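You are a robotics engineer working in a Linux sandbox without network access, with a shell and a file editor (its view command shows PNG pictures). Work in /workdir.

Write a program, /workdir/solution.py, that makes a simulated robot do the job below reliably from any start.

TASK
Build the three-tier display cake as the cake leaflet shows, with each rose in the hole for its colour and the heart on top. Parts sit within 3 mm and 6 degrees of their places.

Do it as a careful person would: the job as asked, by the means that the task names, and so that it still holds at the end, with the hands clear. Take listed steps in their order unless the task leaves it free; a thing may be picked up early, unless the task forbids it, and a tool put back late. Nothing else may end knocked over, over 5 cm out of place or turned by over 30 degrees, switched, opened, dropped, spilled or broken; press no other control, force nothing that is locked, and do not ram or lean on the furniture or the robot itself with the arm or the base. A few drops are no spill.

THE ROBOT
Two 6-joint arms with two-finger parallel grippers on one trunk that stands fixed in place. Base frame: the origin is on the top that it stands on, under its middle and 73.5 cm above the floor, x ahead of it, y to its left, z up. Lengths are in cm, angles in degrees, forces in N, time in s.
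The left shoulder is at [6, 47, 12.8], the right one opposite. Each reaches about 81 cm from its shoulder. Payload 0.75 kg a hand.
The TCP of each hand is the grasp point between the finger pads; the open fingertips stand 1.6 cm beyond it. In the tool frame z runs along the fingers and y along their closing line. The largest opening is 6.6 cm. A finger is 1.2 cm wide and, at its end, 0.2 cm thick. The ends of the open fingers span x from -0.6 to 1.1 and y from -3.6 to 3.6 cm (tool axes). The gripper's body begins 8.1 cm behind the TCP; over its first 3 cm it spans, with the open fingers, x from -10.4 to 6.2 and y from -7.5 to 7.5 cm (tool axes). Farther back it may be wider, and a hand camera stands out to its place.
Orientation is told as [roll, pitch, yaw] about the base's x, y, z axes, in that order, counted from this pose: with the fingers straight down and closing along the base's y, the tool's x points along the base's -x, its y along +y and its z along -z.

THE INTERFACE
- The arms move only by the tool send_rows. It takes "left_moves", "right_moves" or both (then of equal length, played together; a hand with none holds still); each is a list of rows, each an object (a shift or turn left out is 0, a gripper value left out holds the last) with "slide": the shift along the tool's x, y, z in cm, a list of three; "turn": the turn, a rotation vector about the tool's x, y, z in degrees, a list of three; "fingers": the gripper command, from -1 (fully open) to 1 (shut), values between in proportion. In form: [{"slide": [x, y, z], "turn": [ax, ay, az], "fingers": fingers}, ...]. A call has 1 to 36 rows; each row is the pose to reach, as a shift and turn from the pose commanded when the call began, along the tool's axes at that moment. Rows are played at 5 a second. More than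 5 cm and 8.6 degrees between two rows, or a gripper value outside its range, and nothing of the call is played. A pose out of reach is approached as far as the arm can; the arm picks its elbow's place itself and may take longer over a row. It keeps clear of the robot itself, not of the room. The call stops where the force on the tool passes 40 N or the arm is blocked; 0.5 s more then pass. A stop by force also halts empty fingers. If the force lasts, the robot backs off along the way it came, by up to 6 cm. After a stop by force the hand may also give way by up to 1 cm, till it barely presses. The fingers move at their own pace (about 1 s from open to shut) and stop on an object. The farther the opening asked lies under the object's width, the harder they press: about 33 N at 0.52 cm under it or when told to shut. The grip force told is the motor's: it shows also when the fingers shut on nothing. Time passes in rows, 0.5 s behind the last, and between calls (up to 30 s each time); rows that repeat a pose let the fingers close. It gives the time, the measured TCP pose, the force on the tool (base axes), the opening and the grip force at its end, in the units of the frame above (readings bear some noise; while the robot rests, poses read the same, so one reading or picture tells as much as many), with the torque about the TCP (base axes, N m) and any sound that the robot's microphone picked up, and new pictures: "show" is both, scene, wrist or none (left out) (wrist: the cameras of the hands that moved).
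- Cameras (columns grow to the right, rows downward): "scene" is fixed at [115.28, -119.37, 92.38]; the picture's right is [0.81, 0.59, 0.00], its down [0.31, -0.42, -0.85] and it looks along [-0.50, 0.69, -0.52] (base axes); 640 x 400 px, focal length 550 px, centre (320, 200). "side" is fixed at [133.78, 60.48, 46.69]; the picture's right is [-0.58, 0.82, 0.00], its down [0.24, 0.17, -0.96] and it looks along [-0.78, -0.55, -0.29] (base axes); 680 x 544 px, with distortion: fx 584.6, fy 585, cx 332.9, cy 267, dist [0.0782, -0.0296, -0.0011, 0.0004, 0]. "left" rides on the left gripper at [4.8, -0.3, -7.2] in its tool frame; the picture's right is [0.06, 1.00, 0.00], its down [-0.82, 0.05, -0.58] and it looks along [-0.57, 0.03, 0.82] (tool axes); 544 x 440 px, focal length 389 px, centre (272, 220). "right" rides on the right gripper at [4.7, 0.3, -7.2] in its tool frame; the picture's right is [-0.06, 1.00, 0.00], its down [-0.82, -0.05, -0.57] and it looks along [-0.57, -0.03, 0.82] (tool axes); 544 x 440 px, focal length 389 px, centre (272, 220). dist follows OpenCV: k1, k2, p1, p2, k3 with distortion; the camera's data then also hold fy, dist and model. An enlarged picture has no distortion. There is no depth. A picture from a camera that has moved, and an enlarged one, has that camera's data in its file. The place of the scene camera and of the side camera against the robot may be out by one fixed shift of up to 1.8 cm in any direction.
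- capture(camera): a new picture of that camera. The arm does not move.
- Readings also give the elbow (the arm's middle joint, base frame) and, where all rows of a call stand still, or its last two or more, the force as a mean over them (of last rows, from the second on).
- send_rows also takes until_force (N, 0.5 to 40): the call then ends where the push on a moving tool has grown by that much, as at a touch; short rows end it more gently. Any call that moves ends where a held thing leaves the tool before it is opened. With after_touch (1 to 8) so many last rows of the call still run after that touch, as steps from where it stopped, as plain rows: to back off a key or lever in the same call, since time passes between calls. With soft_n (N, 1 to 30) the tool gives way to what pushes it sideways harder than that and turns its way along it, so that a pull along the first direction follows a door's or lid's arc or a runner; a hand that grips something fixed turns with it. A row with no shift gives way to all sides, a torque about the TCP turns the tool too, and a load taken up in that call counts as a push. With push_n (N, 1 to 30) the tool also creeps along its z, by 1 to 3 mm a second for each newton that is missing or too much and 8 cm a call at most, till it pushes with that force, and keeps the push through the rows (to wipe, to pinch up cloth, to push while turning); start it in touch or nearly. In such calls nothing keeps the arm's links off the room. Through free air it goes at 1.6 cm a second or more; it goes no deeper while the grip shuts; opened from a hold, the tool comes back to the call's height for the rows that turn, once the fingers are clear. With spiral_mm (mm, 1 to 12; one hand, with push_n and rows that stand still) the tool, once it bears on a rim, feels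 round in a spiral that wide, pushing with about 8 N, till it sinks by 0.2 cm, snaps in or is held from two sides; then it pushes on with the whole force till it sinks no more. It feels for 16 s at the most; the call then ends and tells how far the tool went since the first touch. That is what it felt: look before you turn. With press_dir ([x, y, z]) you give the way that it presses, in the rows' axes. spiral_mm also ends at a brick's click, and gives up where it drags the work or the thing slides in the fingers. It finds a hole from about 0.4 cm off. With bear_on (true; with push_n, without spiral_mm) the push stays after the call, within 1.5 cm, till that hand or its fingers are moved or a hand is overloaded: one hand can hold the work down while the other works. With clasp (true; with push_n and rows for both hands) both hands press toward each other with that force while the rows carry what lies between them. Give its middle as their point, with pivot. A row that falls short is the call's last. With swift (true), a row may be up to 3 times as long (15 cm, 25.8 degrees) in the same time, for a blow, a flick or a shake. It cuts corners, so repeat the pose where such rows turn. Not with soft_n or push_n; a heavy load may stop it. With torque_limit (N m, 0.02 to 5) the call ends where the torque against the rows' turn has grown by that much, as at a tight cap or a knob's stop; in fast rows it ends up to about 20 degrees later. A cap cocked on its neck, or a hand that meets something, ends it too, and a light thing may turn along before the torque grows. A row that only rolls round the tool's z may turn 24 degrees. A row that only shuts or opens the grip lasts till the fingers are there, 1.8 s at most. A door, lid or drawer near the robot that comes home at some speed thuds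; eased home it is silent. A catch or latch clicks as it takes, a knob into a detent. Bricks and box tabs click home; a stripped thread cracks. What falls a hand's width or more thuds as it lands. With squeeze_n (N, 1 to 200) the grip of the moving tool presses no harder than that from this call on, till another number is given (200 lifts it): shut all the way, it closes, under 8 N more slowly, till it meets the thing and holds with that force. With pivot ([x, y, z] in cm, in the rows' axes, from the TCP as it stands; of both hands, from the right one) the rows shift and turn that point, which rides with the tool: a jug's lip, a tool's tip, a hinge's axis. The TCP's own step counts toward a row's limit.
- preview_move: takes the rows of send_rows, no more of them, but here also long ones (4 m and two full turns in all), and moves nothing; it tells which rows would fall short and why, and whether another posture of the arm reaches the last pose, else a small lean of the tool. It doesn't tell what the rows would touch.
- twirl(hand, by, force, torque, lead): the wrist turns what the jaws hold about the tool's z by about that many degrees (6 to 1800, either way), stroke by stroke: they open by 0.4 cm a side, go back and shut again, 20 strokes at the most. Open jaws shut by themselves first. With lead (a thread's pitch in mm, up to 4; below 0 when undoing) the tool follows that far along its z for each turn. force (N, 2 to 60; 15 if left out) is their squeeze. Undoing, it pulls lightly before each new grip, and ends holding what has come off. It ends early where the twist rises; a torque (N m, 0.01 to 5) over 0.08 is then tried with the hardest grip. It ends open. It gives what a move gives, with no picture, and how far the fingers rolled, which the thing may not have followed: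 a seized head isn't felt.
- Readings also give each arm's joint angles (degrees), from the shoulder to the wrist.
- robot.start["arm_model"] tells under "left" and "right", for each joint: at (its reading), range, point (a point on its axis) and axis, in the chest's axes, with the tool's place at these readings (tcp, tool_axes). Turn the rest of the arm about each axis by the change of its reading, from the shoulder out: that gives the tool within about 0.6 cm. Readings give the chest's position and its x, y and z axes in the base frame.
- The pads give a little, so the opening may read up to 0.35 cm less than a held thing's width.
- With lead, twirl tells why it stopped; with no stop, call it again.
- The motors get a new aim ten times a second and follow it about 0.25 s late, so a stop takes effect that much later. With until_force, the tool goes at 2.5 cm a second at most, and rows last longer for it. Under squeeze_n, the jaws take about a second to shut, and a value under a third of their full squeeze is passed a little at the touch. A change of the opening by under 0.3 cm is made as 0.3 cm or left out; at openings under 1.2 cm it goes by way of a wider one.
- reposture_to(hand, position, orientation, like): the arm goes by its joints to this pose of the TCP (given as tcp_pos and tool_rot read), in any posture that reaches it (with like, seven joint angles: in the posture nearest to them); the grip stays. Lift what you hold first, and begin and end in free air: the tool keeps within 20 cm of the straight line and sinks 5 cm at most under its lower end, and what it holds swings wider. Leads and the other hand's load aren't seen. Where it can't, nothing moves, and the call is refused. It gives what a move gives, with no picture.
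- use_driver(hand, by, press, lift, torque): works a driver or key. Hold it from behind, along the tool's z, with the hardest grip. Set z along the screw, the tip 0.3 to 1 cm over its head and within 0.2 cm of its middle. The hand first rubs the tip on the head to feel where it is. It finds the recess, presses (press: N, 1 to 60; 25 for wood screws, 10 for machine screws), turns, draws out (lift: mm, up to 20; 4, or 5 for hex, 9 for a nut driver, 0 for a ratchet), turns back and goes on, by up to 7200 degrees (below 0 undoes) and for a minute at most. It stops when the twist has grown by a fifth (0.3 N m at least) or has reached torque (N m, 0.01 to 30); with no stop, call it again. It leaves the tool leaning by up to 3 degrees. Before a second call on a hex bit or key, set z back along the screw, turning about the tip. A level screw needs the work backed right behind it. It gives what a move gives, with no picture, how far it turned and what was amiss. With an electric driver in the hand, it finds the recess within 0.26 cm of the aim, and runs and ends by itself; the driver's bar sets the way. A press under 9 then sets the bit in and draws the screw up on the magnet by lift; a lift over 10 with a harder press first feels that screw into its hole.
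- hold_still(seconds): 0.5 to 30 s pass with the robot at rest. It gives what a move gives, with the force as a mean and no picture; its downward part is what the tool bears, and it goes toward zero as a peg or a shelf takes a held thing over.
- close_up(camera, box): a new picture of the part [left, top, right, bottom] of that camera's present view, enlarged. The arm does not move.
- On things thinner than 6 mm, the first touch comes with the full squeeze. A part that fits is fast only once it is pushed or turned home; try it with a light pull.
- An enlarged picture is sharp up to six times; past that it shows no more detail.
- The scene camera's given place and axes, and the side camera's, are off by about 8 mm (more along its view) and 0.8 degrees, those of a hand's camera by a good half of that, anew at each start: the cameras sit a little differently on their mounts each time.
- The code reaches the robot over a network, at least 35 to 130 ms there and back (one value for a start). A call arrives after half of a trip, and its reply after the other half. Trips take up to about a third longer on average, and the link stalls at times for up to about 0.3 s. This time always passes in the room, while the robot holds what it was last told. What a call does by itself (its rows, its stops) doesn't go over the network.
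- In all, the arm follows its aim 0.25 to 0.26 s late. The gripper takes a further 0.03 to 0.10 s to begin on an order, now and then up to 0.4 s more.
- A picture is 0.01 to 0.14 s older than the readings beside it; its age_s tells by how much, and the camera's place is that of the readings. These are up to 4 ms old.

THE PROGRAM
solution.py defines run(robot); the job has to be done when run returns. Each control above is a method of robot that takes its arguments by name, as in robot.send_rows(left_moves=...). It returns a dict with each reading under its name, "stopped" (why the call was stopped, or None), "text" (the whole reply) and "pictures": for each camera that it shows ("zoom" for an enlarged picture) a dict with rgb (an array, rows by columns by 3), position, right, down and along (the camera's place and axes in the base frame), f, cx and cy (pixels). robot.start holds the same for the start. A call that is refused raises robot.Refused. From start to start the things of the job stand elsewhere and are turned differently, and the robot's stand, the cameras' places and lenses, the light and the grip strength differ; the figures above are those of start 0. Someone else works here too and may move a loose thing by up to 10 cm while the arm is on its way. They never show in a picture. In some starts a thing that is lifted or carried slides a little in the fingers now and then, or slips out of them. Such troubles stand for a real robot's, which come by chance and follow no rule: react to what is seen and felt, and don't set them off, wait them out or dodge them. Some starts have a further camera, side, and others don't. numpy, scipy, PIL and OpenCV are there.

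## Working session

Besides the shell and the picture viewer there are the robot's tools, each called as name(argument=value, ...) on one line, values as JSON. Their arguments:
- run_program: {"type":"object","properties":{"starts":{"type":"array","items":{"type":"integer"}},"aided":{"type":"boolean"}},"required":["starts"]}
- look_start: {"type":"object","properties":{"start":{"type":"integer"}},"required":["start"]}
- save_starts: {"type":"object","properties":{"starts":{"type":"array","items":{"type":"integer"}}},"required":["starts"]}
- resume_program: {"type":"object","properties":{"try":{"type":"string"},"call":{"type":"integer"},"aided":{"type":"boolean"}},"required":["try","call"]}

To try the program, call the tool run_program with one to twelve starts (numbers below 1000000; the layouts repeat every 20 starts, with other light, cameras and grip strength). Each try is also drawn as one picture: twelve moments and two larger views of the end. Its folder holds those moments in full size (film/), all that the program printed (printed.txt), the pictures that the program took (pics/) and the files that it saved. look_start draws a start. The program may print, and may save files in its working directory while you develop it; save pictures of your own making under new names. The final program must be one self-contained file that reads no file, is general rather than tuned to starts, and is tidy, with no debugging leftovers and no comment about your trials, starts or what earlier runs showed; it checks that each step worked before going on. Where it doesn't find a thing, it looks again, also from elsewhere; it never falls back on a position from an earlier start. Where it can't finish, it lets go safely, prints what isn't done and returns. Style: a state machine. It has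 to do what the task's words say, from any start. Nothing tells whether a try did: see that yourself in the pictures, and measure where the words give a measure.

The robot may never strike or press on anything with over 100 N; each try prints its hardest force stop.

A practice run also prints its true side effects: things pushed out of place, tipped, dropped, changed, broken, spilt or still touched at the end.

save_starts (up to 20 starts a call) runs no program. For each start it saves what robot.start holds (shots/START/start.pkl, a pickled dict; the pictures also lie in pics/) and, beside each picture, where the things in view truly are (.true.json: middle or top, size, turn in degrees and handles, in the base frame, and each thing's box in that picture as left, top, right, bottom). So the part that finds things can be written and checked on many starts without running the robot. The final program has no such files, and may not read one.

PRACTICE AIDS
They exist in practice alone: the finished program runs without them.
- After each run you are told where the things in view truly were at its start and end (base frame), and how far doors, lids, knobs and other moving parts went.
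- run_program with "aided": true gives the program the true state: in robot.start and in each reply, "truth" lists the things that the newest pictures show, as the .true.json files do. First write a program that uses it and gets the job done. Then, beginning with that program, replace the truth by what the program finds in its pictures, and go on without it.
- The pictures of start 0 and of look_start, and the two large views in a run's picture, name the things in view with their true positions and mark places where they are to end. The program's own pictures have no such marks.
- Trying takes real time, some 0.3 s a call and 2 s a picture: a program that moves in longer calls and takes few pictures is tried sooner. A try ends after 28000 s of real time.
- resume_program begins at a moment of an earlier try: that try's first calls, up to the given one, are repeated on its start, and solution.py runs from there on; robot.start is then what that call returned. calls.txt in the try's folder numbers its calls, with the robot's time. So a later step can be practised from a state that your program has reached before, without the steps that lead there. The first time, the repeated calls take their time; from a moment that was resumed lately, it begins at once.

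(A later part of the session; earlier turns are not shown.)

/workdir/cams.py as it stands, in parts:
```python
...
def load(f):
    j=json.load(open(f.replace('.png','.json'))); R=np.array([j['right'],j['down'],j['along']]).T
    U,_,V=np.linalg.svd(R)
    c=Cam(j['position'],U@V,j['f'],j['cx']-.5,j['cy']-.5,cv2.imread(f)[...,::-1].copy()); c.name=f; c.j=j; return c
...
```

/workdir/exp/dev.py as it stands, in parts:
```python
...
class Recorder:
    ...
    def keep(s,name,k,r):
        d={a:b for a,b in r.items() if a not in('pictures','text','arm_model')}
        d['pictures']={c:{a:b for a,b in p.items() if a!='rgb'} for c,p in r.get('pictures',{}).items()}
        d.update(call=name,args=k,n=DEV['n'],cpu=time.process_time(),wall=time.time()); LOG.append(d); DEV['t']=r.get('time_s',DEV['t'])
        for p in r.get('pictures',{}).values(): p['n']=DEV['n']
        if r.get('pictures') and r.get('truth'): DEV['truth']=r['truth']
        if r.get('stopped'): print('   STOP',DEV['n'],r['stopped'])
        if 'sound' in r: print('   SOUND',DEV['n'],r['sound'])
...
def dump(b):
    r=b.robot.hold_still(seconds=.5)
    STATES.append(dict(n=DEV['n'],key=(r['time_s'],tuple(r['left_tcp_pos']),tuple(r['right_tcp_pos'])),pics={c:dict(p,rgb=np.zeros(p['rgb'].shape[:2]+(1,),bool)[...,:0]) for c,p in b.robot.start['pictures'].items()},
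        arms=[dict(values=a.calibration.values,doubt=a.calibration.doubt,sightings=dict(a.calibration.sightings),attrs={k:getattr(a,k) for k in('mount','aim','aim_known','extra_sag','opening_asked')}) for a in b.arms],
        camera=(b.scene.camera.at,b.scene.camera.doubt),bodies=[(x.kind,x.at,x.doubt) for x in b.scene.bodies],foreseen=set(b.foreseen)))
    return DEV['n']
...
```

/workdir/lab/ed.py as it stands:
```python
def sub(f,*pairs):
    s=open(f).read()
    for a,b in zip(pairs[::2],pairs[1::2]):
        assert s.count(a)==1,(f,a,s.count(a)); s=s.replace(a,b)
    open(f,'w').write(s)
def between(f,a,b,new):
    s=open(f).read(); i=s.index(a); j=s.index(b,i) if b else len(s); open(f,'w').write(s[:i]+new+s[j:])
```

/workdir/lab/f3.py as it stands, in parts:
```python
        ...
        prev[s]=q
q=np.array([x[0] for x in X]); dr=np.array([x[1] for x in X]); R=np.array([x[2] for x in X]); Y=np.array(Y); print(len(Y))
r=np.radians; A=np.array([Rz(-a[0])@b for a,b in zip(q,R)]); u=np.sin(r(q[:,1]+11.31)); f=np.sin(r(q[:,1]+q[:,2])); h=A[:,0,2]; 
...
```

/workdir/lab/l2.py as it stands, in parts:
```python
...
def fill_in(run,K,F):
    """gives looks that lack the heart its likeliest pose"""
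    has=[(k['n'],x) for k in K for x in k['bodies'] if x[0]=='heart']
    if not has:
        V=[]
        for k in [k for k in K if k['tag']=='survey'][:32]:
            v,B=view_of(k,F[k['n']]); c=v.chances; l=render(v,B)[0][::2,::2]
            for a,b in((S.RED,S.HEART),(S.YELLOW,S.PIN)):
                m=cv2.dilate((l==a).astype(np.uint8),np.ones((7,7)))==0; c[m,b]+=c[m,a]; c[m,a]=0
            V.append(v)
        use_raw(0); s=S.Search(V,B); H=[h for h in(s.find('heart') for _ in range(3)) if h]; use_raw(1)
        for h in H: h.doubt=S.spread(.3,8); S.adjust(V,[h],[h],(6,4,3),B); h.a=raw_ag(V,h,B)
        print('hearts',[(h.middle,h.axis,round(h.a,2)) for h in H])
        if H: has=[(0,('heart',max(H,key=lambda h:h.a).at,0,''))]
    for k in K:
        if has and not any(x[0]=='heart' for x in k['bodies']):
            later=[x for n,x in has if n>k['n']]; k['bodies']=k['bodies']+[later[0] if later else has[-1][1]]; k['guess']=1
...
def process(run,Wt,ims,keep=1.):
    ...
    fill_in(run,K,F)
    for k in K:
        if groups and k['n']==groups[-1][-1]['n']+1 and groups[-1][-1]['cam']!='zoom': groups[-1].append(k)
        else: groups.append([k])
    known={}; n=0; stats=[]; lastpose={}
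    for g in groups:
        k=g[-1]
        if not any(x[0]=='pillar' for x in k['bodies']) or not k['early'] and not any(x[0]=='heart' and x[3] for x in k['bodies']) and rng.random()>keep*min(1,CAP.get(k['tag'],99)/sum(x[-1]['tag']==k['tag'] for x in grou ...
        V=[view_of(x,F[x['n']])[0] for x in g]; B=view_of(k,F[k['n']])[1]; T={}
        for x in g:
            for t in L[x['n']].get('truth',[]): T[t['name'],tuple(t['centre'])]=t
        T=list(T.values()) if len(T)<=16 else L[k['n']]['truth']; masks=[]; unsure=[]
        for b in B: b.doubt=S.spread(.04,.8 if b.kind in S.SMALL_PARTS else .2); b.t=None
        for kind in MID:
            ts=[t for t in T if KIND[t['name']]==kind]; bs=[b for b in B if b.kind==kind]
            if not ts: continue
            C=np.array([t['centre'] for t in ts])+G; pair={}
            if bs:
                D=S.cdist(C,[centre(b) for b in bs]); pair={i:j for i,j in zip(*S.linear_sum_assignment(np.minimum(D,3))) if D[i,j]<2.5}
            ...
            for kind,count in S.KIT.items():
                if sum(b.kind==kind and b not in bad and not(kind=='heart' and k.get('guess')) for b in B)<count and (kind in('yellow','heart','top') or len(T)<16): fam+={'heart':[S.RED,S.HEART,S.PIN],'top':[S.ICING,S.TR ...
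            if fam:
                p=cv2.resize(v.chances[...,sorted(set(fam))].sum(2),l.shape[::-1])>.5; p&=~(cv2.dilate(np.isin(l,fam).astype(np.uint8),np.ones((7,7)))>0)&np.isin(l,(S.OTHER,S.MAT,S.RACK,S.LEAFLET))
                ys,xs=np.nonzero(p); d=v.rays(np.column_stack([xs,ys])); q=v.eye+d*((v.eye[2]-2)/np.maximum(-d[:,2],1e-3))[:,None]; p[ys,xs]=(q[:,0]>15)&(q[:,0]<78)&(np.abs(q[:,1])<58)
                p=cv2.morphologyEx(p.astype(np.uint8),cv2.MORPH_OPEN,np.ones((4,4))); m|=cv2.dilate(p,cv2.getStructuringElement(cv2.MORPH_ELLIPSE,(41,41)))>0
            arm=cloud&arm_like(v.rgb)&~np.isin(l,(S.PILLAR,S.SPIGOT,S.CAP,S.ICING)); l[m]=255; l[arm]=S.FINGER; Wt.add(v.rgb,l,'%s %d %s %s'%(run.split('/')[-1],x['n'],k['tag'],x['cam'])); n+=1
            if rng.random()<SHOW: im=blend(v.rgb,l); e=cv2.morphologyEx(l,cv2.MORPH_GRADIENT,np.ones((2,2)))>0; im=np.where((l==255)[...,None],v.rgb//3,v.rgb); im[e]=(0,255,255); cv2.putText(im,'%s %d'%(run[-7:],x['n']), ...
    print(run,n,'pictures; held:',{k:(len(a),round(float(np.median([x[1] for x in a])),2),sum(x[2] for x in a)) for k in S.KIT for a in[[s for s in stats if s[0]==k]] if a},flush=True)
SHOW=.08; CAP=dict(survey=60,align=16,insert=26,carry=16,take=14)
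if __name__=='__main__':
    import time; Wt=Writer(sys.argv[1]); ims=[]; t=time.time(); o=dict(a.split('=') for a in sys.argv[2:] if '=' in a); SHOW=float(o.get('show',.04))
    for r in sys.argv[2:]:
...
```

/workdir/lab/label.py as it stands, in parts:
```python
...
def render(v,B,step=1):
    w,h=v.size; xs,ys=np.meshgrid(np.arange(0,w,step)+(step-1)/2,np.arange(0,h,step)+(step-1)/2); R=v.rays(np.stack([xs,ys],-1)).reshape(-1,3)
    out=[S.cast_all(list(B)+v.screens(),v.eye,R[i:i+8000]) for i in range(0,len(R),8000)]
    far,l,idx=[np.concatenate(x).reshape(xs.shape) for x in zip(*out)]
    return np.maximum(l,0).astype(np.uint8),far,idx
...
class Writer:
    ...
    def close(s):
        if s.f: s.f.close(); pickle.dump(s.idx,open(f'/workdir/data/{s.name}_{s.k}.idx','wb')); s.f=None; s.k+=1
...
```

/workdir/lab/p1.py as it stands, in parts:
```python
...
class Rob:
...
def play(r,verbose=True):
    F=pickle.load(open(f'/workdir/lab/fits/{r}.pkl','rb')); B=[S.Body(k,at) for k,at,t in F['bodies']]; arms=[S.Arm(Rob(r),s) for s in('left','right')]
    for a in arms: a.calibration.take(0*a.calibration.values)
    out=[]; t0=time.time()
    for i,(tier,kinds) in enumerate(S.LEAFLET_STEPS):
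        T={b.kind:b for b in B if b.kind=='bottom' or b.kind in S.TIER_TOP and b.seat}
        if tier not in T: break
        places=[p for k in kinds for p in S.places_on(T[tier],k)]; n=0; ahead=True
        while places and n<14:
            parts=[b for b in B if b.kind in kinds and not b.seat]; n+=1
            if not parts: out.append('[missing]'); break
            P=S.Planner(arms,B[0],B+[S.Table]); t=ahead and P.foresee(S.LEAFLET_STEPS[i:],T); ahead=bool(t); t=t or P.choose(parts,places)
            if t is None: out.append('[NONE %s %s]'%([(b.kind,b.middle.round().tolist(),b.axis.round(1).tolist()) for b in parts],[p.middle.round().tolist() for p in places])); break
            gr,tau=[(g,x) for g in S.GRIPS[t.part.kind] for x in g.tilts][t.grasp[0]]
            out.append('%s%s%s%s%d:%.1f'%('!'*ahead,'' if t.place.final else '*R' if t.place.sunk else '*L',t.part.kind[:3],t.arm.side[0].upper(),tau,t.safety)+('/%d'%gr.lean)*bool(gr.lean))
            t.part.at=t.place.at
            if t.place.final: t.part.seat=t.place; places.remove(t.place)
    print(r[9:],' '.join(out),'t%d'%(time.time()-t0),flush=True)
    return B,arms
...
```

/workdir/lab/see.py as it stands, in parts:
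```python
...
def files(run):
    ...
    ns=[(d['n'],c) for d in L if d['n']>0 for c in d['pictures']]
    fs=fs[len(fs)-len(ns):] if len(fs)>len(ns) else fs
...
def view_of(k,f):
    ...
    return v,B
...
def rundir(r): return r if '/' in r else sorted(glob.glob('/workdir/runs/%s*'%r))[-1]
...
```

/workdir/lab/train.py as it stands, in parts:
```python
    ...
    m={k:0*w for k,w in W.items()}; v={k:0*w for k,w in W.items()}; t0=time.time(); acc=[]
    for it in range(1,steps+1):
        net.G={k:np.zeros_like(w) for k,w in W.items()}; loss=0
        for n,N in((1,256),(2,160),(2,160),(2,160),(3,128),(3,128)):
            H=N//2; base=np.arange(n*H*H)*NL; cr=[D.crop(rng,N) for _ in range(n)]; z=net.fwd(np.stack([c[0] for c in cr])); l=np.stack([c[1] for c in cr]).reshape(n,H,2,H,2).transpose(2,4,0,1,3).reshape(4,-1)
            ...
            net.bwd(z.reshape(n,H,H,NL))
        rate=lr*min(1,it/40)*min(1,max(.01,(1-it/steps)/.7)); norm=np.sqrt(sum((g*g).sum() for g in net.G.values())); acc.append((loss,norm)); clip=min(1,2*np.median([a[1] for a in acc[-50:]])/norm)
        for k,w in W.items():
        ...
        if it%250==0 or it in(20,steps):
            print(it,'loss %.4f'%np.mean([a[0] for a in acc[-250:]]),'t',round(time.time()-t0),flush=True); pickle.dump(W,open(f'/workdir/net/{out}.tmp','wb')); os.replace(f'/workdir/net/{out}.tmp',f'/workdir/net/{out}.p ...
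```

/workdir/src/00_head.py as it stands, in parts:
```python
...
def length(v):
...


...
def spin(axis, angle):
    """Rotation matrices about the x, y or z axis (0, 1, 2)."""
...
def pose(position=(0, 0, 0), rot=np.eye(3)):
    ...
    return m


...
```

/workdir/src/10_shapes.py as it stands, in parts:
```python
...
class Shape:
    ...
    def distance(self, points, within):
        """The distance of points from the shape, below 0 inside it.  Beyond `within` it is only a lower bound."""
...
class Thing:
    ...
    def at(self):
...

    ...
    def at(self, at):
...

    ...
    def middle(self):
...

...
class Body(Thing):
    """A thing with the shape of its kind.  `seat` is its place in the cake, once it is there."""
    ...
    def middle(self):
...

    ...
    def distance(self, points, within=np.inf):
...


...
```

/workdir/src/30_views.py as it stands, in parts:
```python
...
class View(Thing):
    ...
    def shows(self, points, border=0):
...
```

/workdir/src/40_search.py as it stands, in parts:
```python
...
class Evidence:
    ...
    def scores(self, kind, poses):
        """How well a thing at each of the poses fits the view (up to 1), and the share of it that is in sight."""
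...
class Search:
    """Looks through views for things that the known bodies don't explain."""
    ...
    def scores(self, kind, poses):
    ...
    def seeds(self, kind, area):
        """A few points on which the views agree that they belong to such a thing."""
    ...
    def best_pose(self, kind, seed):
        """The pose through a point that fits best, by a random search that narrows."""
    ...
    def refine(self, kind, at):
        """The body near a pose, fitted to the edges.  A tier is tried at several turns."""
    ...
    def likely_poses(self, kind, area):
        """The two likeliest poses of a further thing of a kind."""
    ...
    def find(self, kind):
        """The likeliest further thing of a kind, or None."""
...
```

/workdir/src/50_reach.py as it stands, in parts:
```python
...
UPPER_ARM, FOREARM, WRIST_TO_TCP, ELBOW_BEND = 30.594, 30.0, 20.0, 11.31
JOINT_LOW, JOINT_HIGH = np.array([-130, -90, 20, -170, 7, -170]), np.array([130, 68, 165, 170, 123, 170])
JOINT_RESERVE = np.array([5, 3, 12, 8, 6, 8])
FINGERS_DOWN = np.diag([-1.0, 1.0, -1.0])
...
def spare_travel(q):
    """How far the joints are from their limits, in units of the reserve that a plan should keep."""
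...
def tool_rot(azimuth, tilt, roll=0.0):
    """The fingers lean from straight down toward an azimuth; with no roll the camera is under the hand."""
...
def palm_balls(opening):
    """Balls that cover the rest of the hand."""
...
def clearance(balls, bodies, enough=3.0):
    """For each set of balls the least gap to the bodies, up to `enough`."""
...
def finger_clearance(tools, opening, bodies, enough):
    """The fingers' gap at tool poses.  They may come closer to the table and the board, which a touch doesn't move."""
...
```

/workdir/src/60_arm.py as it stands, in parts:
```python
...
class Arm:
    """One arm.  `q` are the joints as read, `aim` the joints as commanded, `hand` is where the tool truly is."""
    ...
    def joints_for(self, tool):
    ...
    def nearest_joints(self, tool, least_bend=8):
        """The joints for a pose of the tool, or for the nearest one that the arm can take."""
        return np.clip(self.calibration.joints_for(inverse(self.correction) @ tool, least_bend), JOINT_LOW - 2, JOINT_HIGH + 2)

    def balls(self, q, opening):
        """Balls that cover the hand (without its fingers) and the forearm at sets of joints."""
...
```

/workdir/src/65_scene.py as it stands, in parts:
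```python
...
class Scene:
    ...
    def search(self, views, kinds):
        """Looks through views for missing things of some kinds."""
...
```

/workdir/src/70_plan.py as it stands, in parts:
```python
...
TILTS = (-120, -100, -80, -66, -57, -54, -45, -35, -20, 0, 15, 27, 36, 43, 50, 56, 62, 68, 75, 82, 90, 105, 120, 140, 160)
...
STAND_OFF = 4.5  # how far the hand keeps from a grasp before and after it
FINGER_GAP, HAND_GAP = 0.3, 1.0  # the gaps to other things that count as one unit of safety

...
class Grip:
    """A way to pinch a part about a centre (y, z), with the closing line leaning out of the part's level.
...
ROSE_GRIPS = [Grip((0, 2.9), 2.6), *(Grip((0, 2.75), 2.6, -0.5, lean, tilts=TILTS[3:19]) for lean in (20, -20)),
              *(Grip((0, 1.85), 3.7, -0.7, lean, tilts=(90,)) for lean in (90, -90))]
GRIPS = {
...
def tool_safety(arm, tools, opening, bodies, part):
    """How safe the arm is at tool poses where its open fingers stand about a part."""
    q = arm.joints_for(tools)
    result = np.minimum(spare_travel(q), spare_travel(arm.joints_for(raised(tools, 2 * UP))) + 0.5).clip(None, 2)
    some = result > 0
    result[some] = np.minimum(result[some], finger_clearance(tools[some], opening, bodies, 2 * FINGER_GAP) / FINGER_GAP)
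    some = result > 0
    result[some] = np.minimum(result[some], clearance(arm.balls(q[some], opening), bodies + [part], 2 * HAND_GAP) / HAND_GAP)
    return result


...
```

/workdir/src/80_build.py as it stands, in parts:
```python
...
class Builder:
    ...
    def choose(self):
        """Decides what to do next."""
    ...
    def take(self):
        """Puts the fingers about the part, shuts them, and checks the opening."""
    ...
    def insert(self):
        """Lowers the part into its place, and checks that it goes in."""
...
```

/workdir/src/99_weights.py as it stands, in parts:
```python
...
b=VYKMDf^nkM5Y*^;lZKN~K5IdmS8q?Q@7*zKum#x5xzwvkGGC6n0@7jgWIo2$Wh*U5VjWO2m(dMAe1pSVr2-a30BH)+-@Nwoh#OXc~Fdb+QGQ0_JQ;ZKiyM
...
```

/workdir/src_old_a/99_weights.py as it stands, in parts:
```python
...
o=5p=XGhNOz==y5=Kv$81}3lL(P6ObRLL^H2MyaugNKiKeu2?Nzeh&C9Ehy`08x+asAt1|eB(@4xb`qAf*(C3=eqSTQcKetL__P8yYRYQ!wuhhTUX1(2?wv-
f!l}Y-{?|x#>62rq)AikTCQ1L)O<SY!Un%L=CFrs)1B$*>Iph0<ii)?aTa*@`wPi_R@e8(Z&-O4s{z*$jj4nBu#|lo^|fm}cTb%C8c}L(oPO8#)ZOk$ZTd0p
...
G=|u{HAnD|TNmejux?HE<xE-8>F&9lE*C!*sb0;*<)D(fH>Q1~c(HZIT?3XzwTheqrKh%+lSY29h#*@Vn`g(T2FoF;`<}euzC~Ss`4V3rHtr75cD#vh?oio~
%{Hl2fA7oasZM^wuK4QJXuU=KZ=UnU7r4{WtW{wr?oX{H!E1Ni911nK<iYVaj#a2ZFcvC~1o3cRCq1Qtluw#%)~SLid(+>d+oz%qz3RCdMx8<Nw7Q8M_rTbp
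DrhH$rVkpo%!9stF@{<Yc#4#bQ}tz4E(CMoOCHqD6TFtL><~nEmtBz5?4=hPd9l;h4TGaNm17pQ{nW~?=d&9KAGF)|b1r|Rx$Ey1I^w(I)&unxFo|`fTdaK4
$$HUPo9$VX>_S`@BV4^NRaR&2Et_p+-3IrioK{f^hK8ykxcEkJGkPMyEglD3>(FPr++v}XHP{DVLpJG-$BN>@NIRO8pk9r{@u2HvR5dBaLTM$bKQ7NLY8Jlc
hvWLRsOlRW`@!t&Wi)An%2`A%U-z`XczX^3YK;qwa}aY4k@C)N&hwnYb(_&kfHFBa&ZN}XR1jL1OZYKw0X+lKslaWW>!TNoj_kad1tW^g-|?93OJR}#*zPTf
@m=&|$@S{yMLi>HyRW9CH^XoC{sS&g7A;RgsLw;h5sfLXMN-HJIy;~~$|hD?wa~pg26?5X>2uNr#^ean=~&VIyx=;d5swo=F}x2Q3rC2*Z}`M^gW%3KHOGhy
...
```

```bash
cd /workdir/lab && cat > p5.py <<'EOF'
from p1 import *
r=COLLECTED[3]; F=pickle.load(open(f'/workdir/lab/fits/{r}.pkl','rb')); B=[S.Body(k,at) for k,at,t in F['bodies']]; a=S.Arm(Rob(r),'right'); a.calibration.take(0*a.calibration.values)
st=pickle.load(open(sorted(glob.glob('/workdir/shots/*/start.pkl'))[0],'rb')); m=st['arm_model']['right']; print({k:(v if k!='joints' else [j['range'] for j in v]) for k,v in m.items()} if isinstance(m,dict) else m)
p=min([b for b in B if b.kind=='pink'],key=lambda b:S.length(b.middle[:2]-[68,-1])); O=[b for b in B if b is not p]+[S.Table]; rng=np.random.default_rng(0)
def ev(X):
    sp,tilt,lean,short,z=X.T
    T=p.at@S.pose(rot=S.spin(2,sp))@S.pose(np.column_stack([-short,0*z,z]),S.spin(0,lean)@S.tool_rot(0*tilt,tilt))@S.pose(-S.PAD)
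    q=a.joints_for(T); return np.column_stack([S.spare_travel(q),S.finger_clearance(T,3.2,O,2)/.3,S.clearance(a.balls(q,3.2),O,3)]),q
for L in(20,35,50,90):
  for sign in(1,-1):
    lo,hi=np.array([0,30,-L,0,2.6]),np.array([90,110,L,.3,3.]); 
    if sign<0: lo[:2],hi[:2]=(180,-110),(270,-30)
    X=rng.uniform(lo,hi,(4000,5))
    for s in(.1,.05,.03,.015,.01):
        e,q=ev(X); best=X[np.argsort(-e.min(1))[:20]]; X=np.clip(np.vstack([best,np.repeat(best,30,0)+rng.normal(0,s,(600,5))*(hi-lo)]),lo,hi)
    e,q=ev(X[:1]); bl=a.balls(q,3.2)[0]; g=np.min([b.distance(bl[:,:3]) for b in O],0)-bl[:,3]; i=np.argsort(g)[:3]
    print(L,X[0],e[0],q[0].round(),[(S.palm_balls(3.2)[j].tolist() if j<len(S.palm_balls(3.2)) else 'forearm',g[j].round(2)) for j in i])
EOF
python3 p5.py
```

```text
{'at': [-39.52, 2.8, 0.0, 77.98, -0.14, 100.85, -39.33], 'range': [[-175.0, 175.0], [-104.0, 70.0], [0.0, 0.0], [2.0, 178.0], [-175.0, 175.0], [-105.0, 126.0], [-175.0, 175.0]], 'point': [[6.0, -47.0, -4.8], [6.0, -47.0, 0.0], [6.0, -47.0, 0.0], [11.72, -51.72, 29.68], [26.95, -64.28, 32.88], [34.56, -70.56, 34.48], [34.32, -70.39, 24.01]], 'axis': [[0.0, 0.0, 1.0], [0.6363, 0.7714, 0.0], [0.0, 0.0, 0.0], [0.6363, 0.7714, 0.0], [0.7615, -0.6281, 0.1602], [0.6366, 0.7712, -0.0024], [-0.0235, 0.0163, -0.9996]], 'slides': [False, False, False, False, False, False, False], 'tcp': [34.1, -70.24, 14.52], 'tool_axes': [[-0.9997, 0.0043, 0.0228], [0.0047, 0.9999, 0.0162], [-0.0227, 0.0163, -0.9996]]}
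20 [58.87 72.75 -1.61  0.11  2.71] [-0.09  1.19 -0.5 ] [ 29.  68.  37.  82.  28. -91.] [([1.0, 6.0, -9.7, 1.9], np.float64(-1.35)), ([-0.7, 6.0, -9.7, 1.9], np.float64(-0.92)), ([1.9, 4.6, -5.3, 1.2], np.float64(-0.84))]
20 [238.51 -56.74  12.3    0.04   2.71] [-0.35 -0.28 -0.51] [ 32.  69.  27.  31.  31. 129.] [([-0.7, -6.0, -9.7, 1.9], np.float64(-1.54)), ([-1.3, -4.6, -5.6, 1.2], np.float64(-1.24)), ([1.9, -4.6, -5.3, 1.2], np.float64(-0.77))]
35 [28.55 53.84 35.    0.09  2.96] [0.1  2.81 0.06] [32. 68. 30. 38. 28. -4.] [([5.2, 0.0, -8.0, 1.3], np.float64(0.06)), ([1.9, 3.2, -5.3, 1.2], np.float64(0.08)), ([1.9, 4.6, -5.3, 1.2], np.float64(0.62))]
35 [216.06 -55.46 -29.13   0.03   2.85] [-0.25 -0.28 -0.27] [ 31.  69.  29.  42.  31. 165.] [([-6.6, -1.1, -9.1, 1.4], np.float64(-0.27)), ([-1.3, -3.2, -5.6, 1.2], np.float64(-0.23)), ([-9.3, 1.1, -11.0, 1.4], np.float64(-0.2))]
50 [30.53 55.79 41.17  0.22  2.98] [0.3  3.5  0.27] [ 31.  67.  34.  55.  27. -16.] [([1.9, 3.2, -5.3, 1.2], np.float64(0.27)), ([5.2, 0.0, -8.0, 1.3], np.float64(0.3)), ([1.9, -4.6, -5.3, 1.2], np.float64(0.47))]
50 [267.43 -51.7   50.     0.1    2.88] [-0.25  1.58 -0.31] [30. 69. 33. 61. 28. 55.] [([1.9, -4.6, -5.3, 1.2], np.float64(-0.31)), ([-1.3, -4.6, -5.6, 1.2], np.float64(-0.14)), ([-0.7, -6.0, -9.7, 1.9], np.float64(0.02))]
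90 [30.34 55.38 42.41  0.3   2.98] [0.31 3.67 0.33] [ 30.  67.  34.  56.  27. -16.] [([5.2, 0.0, -8.0, 1.3], np.float64(0.33)), ([1.9, 3.2, -5.3, 1.2], np.float64(0.34)), ([1.9, -4.6, -5.3, 1.2], np.float64(0.39))]
90 [270.   -49.57  53.21   0.12   2.98] [-0.04  1.64 -0.18] [30. 68. 34. 63. 27. 49.] [([1.9, -4.6, -5.3, 1.2], np.float64(-0.18)), ([-1.3, -4.6, -5.6, 1.2], np.float64(-0.18)), ([-0.7, -6.0, -9.7, 1.9], np.float64(-0.14))]
```

View /workdir/v/a.png

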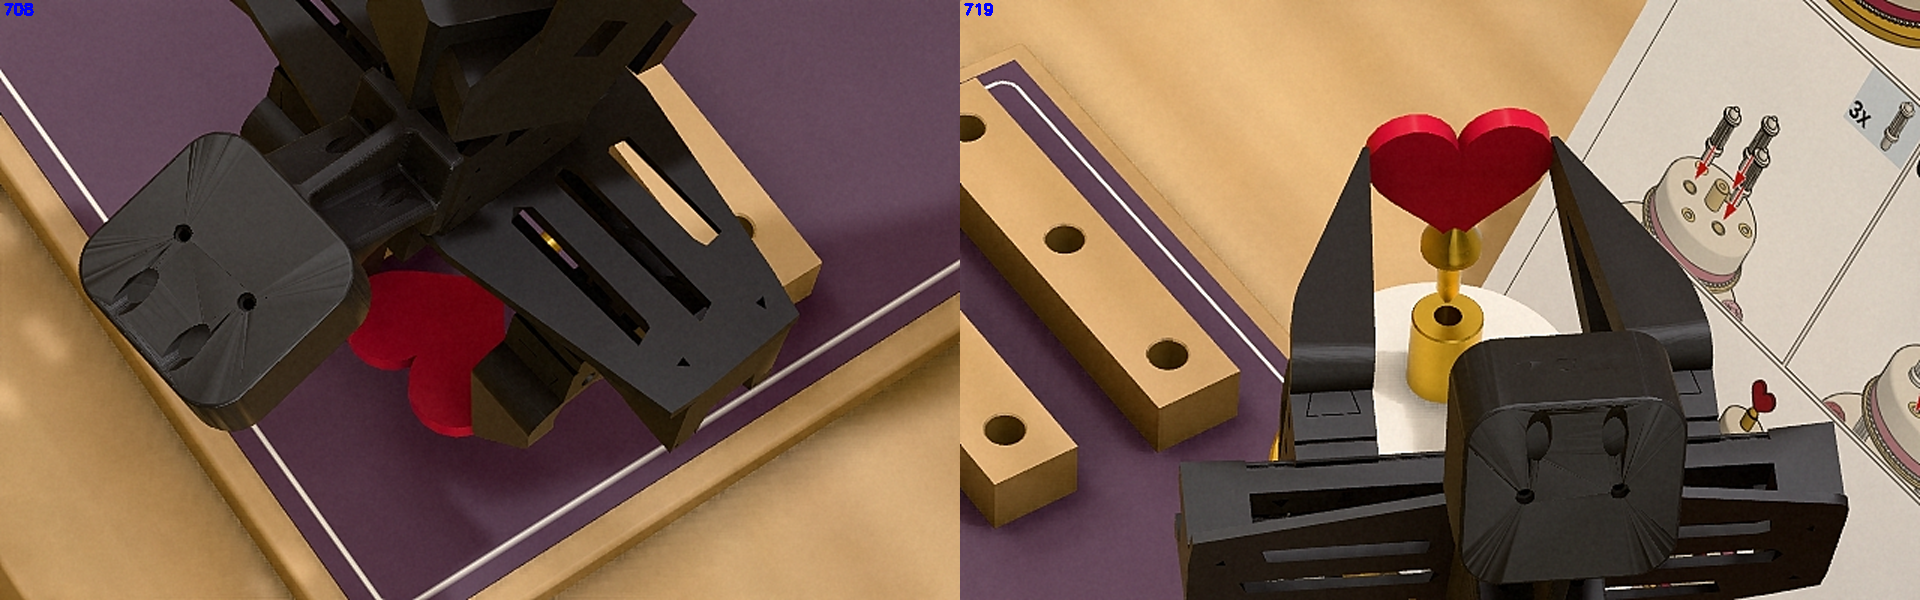

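```bash
cd /workdir && cat > lab/grips.py <<'EOF'
import re,glob,sys,numpy as np
for f in sorted(glob.glob('/workdir/runs/%s*/trace.txt'%sys.argv[1])):
    cur=None
    for l in open(f):
        m=re.search(r'\[(\d+) .*approach (\w+) \[(.*?)\] axis \[(.*?)\] tool z \[(.*?)\] y \[(.*?)\].*safety (\S+) w (\S+)',l)
        if m: ax,z,y=[np.array(m[i].split(),float) for i in(4,5,6)]; cur=(m[1],m[2],round(np.degrees(np.arcsin(np.clip(ax@y,-1,1)))),round(np.degrees(np.arccos(np.clip(-ax@z,-1,1)))),m[7],m[8])
        m=re.search(r'part a (\S+).*in hand \[(.*?)\] w (\S+)',l)
        if m and cur:
            g=np.array(m[2].split(),float)
            if abs(cur[2])>10 or np.abs(g[3:]).max()>5 or np.abs(g[:3]).max()>.35 or cur[1] in sys.argv[2:]: print(f.split('/')[-2],*cur,'a',m[1],g.round(1).tolist(),'w',m[3])
EOF
python3 lab/grips.py 019 middle top; cat /tmp/l2a.log /tmp/l2b.log
```

```text
019_start120 428 middle 0 50 2.00 1.7 a 0.58 [0.1, 0.0, -0.0, -0.1, 0.9, 0.0] w 1.71
019_start121 329 pink 0 50 1.90 2.6 a 0.56 [0.5, -0.0, 0.2, 0.1, 2.0, -0.2] w 2.46
019_start121 372 pink 90 90 1.08 3.7 a 0.52 [-0.2, -0.0, 0.2, -0.1, -1.0, 0.3] w 3.60
019_start121 439 middle 0 50 2.00 1.7 a 0.73 [-0.0, 0.0, -0.0, 0.2, -0.4, 0.1] w 1.74
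019_start124 466 middle 0 50 2.00 1.7 a 0.74 [0.1, 0.0, -0.1, -0.1, -0.0, 0.0] w 1.72
019_start124 742 top 0 50 2.00 1.7 a 0.46 [0.0, 0.0, -0.1, -1.4, 1.0, -1.1] w 1.72
019_start126 172 pink 0 50 1.59 2.6 a 0.70 [0.0, -0.0, 0.1, 0.9, -8.3, -0.8] w 2.39
019_start126 378 middle 0 50 2.00 1.7 a 0.69 [0.1, 0.0, -0.1, -0.0, 0.9, 0.5] w 1.74
019_start126 629 top 0 50 2.00 1.7 a 0.44 [0.1, 0.0, -0.1, -0.8, 0.5, -0.4] w 1.72
019_start126 663 heart -45 67 1.08 3.8 a 0.47 [0.0, -0.1, -0.0, -1.2, -3.4, -1.9] w 3.85
019_start127 388 middle 0 51 2.00 1.7 a 0.69 [-0.0, 0.0, -0.0, 0.2, -0.2, -0.1] w 1.72
019_start127 610 yellow 0 50 1.87 2.6 a 0.61 [-0.0, -0.0, -0.1, 0.7, -6.4, -0.9] w 2.44
019_start127 654 top 0 49 2.00 1.7 a 0.31 [-0.0, 0.0, -0.0, -0.3, -0.3, 0.4] w 1.70
019_start130 311 pink 20 70 1.19 2.6 a 0.50 [0.0, -0.0, -0.1, -0.2, -0.6, 0.3] w 2.56
019_start130 487 middle 0 50 2.00 1.7 a 0.71 [0.0, 0.0, 0.1, 0.0, -0.2, 0.0] w 1.73
019_start139 77 heart -45 68 0.33 3.8 a 0.10 [-0.1, -0.0, 0.1, -0.0, 0.1, -0.0] w 3.84
019_start139 505 middle 0 49 2.00 1.7 a 0.64 [-0.0, 0.0, -0.1, 0.3, 0.3, 0.0] w 1.75
019_start139 740 top -1 50 2.00 1.7 a 0.46 [0.1, 0.0, -0.0, 0.2, -0.3, -0.2] w 1.72
```

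```bash
cd /workdir && python3 - <<'EOF'
import sys; sys.path.insert(0,'lab')
from ed import *
sub('src/50_reach.py',"[130, 68, 165, 170, 123, 170]","[130, 69, 165, 170, 123, 170]","[5, 3, 12, 8, 6, 8]","[5, 4, 12, 8, 6, 8]")
sub('src/60_arm.py',"JOINT_LOW - 2, JOINT_HIGH + 2","JOINT_LOW - 2, JOINT_HIGH + 1.5")
sub('src/70_plan.py',"""              *(Grip((0, 1.85), 3.7""","""              *(Grip((0, 2.9), 2.6, -1.0, lean, 0.15, tilts=TILTS[13:18]) for lean in (40, -40)),
              *(Grip((0, 1.85), 3.7""")
EOF
cd lab; python3 p1.py 3; sleep 420; cat /tmp/l2a.log /tmp/l2b.log
```

```text
22 !*LheaL120:1.0 pilR50:2.0 pilR50:2.0 pilR50:2.0 pinR50:1.0 redR50:1.7 redL43:1.9 redR27:1.8/20 pinL50:1.9 pinR56:0.1/40 midL50:2.0 pilR56:1.8 pilR50:1.9 pilR50:2.0 yelR90:0.7 yelR43:1.3/-20 yelL43:1.3/-20 topL50:2.0 heaL62:2.0 t31
hearts []
/workdir/runs/019_start120 240 pictures; held: {'middle': (4, 0.82, 0), 'pillar': (27, 0.75, 0), 'red': (19, 0.46, 0), 'pink': (16, 0.51, 0)}
/workdir/runs/019_start127 262 pictures; held: {'middle': (3, 0.84, 0), 'top': (3, 0.77, 0), 'pillar': (20, 0.81, 0), 'red': (12, 0.42, 0), 'pink': (7, 0.49, 0), 'yellow': (9, 0.49, 0), 'heart': (18, 0.78, 0)}
/workdir/runs/019_start121 248 pictures; held: {'middle': (4, 0.85, 0), 'pillar': (25, 0.8, 0), 'red': (15, 0.49, 0), 'pink': (18, 0.56, 0)}
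hearts []
/workdir/runs/019_start124 287 pictures; held: {'middle': (4, 0.83, 0), 'top': (3, 0.76, 0), 'pillar': (23, 0.77, 0), 'red': (14, 0.48, 0), 'pink': (12, 0.5, 0), 'yellow': (17, 0.51, 0)}
/workdir/runs/019_start126 249 pictures; held: {'middle': (2, 0.85, 0), 'top': (4, 0.76, 0), 'pillar': (27, 0.81, 0), 'red': (13, 0.54, 0), 'pink': (13, 0.55, 0), 'yellow': (12, 0.5, 0), 'heart': (5, 0.89, 0)}
```

```bash
cd /workdir && python3 lab/see.py 019_start120 20 24 26 30 net=1 cols=4 raw=1 k=.7
```

```text
(no output)
```

View /workdir/v/a.png

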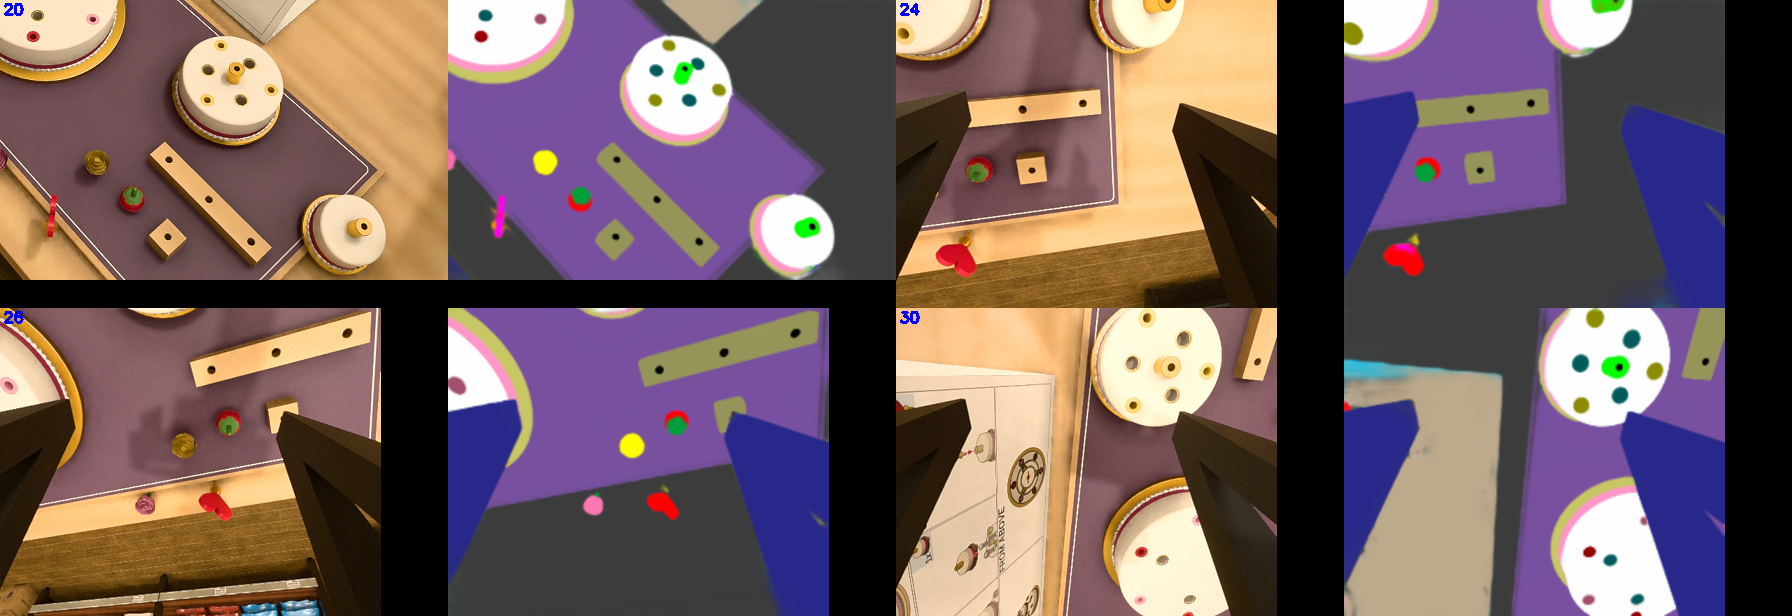

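```bash
cd /workdir/lab && cat > t3.py <<'EOF'
from l2 import *
run=rundir(sys.argv[1]); F=files(run); K=pickle.load(open(run+'/looks.pkl','rb')); first=next(k for k in K if any(x[0]=='pillar' for x in k['bodies'])); V=[]
for k in K:
    if k['n']<first['n']:
        k['bodies']=first['bodies']; v,B=view_of(k,F[k['n']]); c=v.chances; l=render(v,B)[0][::2,::2]
        for a,b in((S.RED,S.HEART),(S.YELLOW,S.PIN)):
            m=cv2.dilate((l==a).astype(np.uint8),np.ones((7,7)))==0; c[m,b]+=c[m,a]; c[m,a]=0
        V.append(v)
s=S.Search(V,B)
for e in s.evidence: e.choose('heart')
for seed in s.seeds('heart',S.SEARCH_AREA):
    at=s.best_pose('heart',seed); b=s.refine('heart',at); print(seed,s.scores('heart',at[None])[:,0],b.middle,b.axis,s.scores('heart',b.at[None])[:,0],np.array([e.scores('heart',b.at[None]) for e in s.evidence])[:,:,0].T)
EOF
python3 t3.py 019_start120
```

```text
[69.12 20.85  4.37] [1.72 3.9 ] [69.86 21.49  3.19] [-0.02  0.    1.  ] [1.31 3.89] [[0.   0.   0.51 0.   0.53 0.2  0.   0.   0.   0.   0.   0.06 0.   0.  ]
 [0.   0.   0.98 0.   0.99 0.99 0.   0.   0.   0.   0.   0.92 0.   0.  ]]
[70.92 22.52  4.27] [1.67 3.89] [69.86 21.49  3.19] [-0.02  0.    1.  ] [1.31 3.89] [[0.   0.   0.51 0.   0.54 0.2  0.   0.   0.   0.   0.   0.06 0.   0.  ]
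 [0.   0.   0.98 0.   0.99 0.99 0.   0.   0.   0.   0.   0.92 0.   0.  ]]
[70.23 21.25  2.2 ] [1.84 3.93] [69.86 21.5   3.19] [-0.02  0.    1.  ] [1.28 3.88] [[0.   0.   0.51 0.   0.5  0.2  0.   0.   0.   0.   0.   0.06 0.   0.  ]
 [0.   0.   0.98 0.   0.99 0.99 0.   0.   0.   0.   0.   0.92 0.   0.  ]]
[70.   21.86  6.38] [1.75 3.9 ] [69.86 21.49  3.19] [-0.02  0.    1.  ] [1.31 3.89] [[0.   0.   0.51 0.   0.53 0.2  0.   0.   0.   0.   0.   0.06 0.   0.  ]
 [0.   0.   0.98 0.   0.99 0.99 0.   0.   0.   0.   0.   0.92 0.   0.  ]]
```

```bash
cd /workdir && python3 - <<'EOF'
import sys; sys.path.insert(0,'lab')
from ed import *
sub('lab/l2.py',"H=[h for h in(s.find('heart') for _ in range(3)) if h]","H=[s.refine('heart',at) for at in s.likely_poses('heart',S.SEARCH_AREA)]",
"        V=[view_of(x,F[x['n']])[0] for x in g]; B=view_of(k,F[k['n']])[1]; T={}\n","        V=[view_of(x,F[x['n']])[0] for x in g]; B=view_of(k,F[k['n']])[1]; T={}\n        if ONLY and not any(v.shows(b.middle) and v.f/S.length(v.eye-b.middle)>7 for v in V for b in B if b.kind==ONLY): continue\n",
"SHOW=float(o.get('show',.04))","SHOW=float(o.get('show',.04)); ONLY=o.get('only')","SHOW=.08;","ONLY=None; SHOW=.08;")
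sub('src/70_plan.py',"FINGER_GAP, HAND_GAP = 0.3, 1.0  # the gaps to other things that count as one unit of safety","FINGER_GAP, HAND_GAP = 0.3, 1.3  # the gaps to other things that count as one unit of safety\nBALL_EXCESS = 0.3  # how far the balls stand out over the hand that they cover",
"    result[some] = np.minimum(result[some], clearance(arm.balls(q[some], opening), bodies + [part], 2 * HAND_GAP) / HAND_GAP)",
"    gaps = clearance(arm.balls(q[some], opening), bodies + [part], 2 * HAND_GAP) + BALL_EXCESS\n    result[some] = np.minimum(result[some], gaps / HAND_GAP)")
sub('src/50_reach.py',"[130, 69, 165","[130, 69.5, 165")
sub('src/60_arm.py',"JOINT_HIGH + 1.5","JOINT_HIGH + 1")
EOF
cat /tmp/l2a.log /tmp/l2b.log | cut -c1-60; python3 lab/l2.py d19h 019_start120 019_start124 only=heart keep=3 show=.06
```

```text
hearts []
/workdir/runs/019_start120 240 pictures; held: {'middle': (4
/workdir/runs/019_start127 262 pictures; held: {'middle': (3
/workdir/runs/019_start121 248 pictures; held: {'middle': (4
hearts []
/workdir/runs/019_start124 287 pictures; held: {'middle': (4
/workdir/runs/019_start126 249 pictures; held: {'middle': (2
/workdir/runs/019_start139 303 pictures; held: {'middle': (3
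628.0174000263214
hearts [(array([69.87, 21.49,  3.22]), array([-0.01, -0.  ,  1.  ]), np.float64(0.93)), (array([69.87, 21.49,  3.22]), array([-0.01, -0.  ,  1.  ]), np.float64(0.93))]
/workdir/runs/019_start120 102 pictures; held: {'middle': (3, 0.82, 0), 'pillar': (12, 0.74, 0), 'red': (10, 0.46, 0), 'pink': (9, 0.52, 0)}
hearts [(array([67.21,  0.33,  3.17]), array([-0.  ,  0.02,  1.  ]), np.float64(0.91)), (array([67.21,  0.33,  3.17]), array([-0.  ,  0.02,  1.  ]), np.float64(0.91))]
/workdir/runs/019_start124 113 pictures; held: {'middle': (3, 0.83, 0), 'pillar': (19, 0.77, 0), 'red': (2, 0.52, 0), 'pink': (3, 0.46, 0), 'yellow': (4, 0.46, 0)}
211.0940704345703
```

View /workdir/v/d19b_0.png

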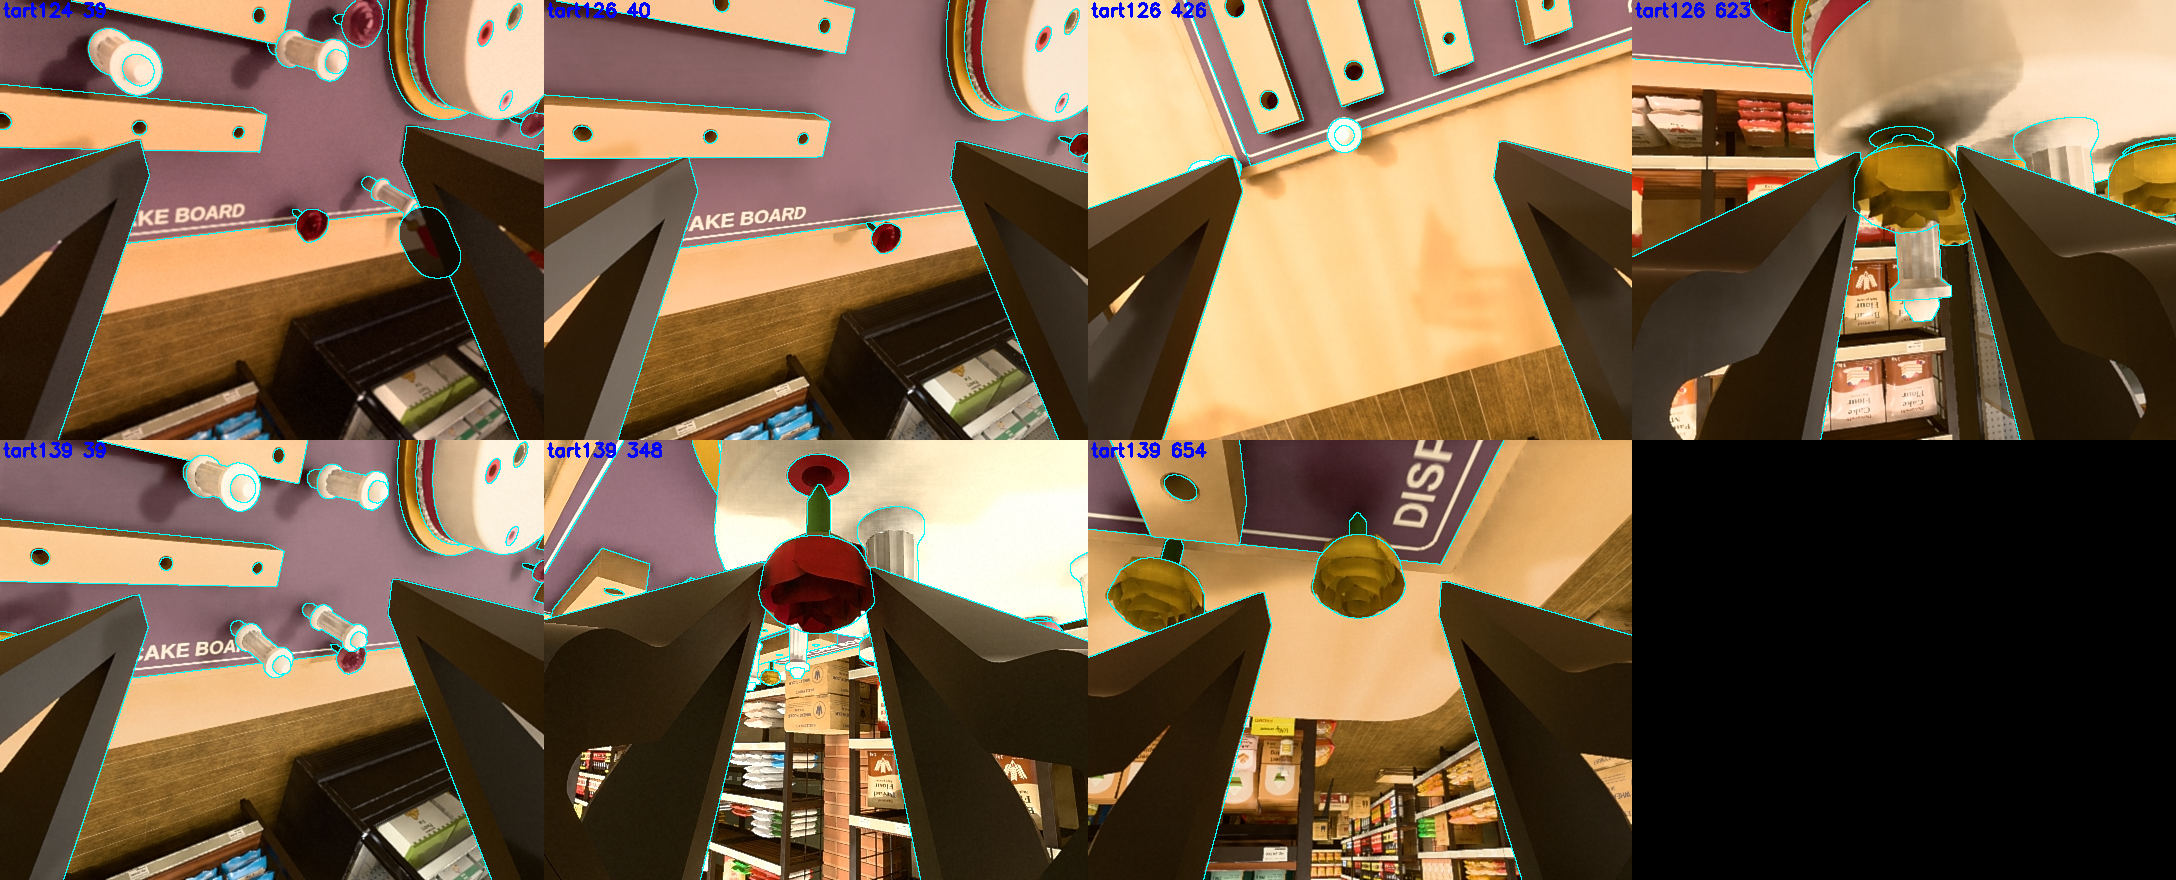

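```bash
cd /workdir && cat /tmp/l2a.log | tail -n 2 | cut -c1-80; python3 - <<'EOF'
s=open('lab/train.py').read()
i=s.index("    for it in range(1,steps+1):"); j=s.index("        rate=lr*")
body=s[i:j].split('\n',1)[1].replace("for n,N in((1,256),(2,160),(2,160),(2,160),(3,128),(3,128)):","for n,N in plan:")
new='''    import mmap
    def shared():
        buf=np.frombuffer(mmap.mmap(-1,4*sum(w.size for w in W.values())),f4); o=np.cumsum([0]+[w.size for w in W.values()])
        return {k:buf[a:b].reshape(w.shape) for (k,w),a,b in zip(W.items(),o,o[1:])}
    SW,SG=shared(),shared()
    for k in W: SW[k][:]=W[k]
    W=net.W=SW; PLANS=((1,256),(2,160),(2,128)),((2,160),(2,160),(3,128)); TWO=int(os.environ.get('TWO',0)); a,b=os.pipe(),os.pipe()
    def grads(plan):
'''+body+'''        return loss
    if TWO and not os.fork():
        rng=np.random.default_rng(os.getpid()); os.close(a[1])
        while os.read(a[0],1):
            grads(PLANS[1])
            for k in W: SG[k][:]=net.G[k]
            os.write(b[1],b'x')
        os._exit(0)
    for it in range(1,steps+1):
        if TWO:
            os.write(a[1],b'x'); loss=2*grads(PLANS[0]); os.read(b[0],1)
            for k in W: net.G[k]+=SG[k]
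        else: loss=grads(PLANS[0]+PLANS[1])
'''
s=s[:i]+new+s[j:].replace("[a[1] for a in","[x[1] for x in").replace("[a[0] for a in","[x[0] for x in").replace("pickle.dump(W,","pickle.dump({k:np.array(w) for k,w in W.items()},")
open('lab/train.py','w').write(s)
EOF
cat lab/pack.py; (TWO=1 nohup python3 lab/train.py v3 9000 0.02 v2 'd18?:0.6' 'd19?' > /tmp/train.log 2>&1 &); sleep 120; cat /tmp/train.log; df -h /workdir | tail -n 1; du -sh runs data
```

```text
/workdir/runs/019_start130 251 pictures; held: {'middle': (5, 0.84, 0), 'pillar'
736.9178450107574
import sys,pickle,zlib,base64,numpy as np
W=pickle.load(open(f'/workdir/net/{sys.argv[1]}.pkl','rb')); out=b''; LEV=int(sys.argv[2]) if len(sys.argv)>2 else 63
for n,w in W.items():
    k=w[:-1]; sc=(np.abs(k).max(0)/(127 if n in('in','out') else LEV)+1e-12).astype('<f4')
    out+=np.array(k.shape,'<u2').tobytes()+sc.tobytes()+w[-1].astype('<f4').tobytes()+np.round(k/sc).astype(np.int8).tobytes()
t=base64.b85encode(zlib.compress(out,9)).decode()
open('/workdir/src/99_weights.py','w').write('\n\n# ---------------------------------------------------------------------------------------------- the labeller\'s weights\n\nLABELLER = Labeller("""\n'+'\n'.join(t[i:i+120] for i in range(0,len(t),120))+'\n""")\n')
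print(len(t))
3436 pictures
20 loss 0.6258 t 3
250 loss 0.8483 t 32
500 loss 0.9493 t 67
750 loss 0.9399 t 100
/dev/vda        252G  4.1G   78G   5% /
2.1G	runs
374M	data
```

```bash
cd /workdir && pkill -f train.py; (python3 lab/train.py ta 1000 0.003 v2 'd18?:0.6' 'd19?' > /tmp/ta.log 2>&1 &); python3 lab/train.py tb 1000 0.009 v2 'd18?:0.6' 'd19?' > /tmp/tb.log 2>&1; sleep 5; paste /tmp/ta.log /tmp/tb.log; python3 - <<'EOF'
import pickle,numpy as np
W=pickle.load(open('net/v2.pkl','rb')); print({k:round(float(np.linalg.svd(w[:-1],compute_uv=0).mean()),2) for k,w in W.items()})
EOF
```

```text
3436 pictures	3436 pictures
20 loss 0.6819 t 5	20 loss 0.6653 t 5
250 loss 0.6155 t 65	250 loss 0.7246 t 64
500 loss 0.5896 t 133	500 loss 0.7232 t 132
750 loss 0.5647 t 199	750 loss 0.6541 t 200
1000 loss 0.5372 t 267	1000 loss 0.5762 t 271
{'in': 1.75, 'down1': 1.64, 'mix1': 1.55, 'down2': 1.53, 'mix2': 1.58, 'down3': 1.51, 'mix3': 1.49, 'down4': 1.46, 'mix4': 1.43, 'up3': 0.82, 'join3': 1.41, 'up2': 0.79, 'join2': 1.62, 'up1': 1.03, 'join1': 1.56, 'up0': 0.94, 'join0': 1.3, 'out': 1.37}
```

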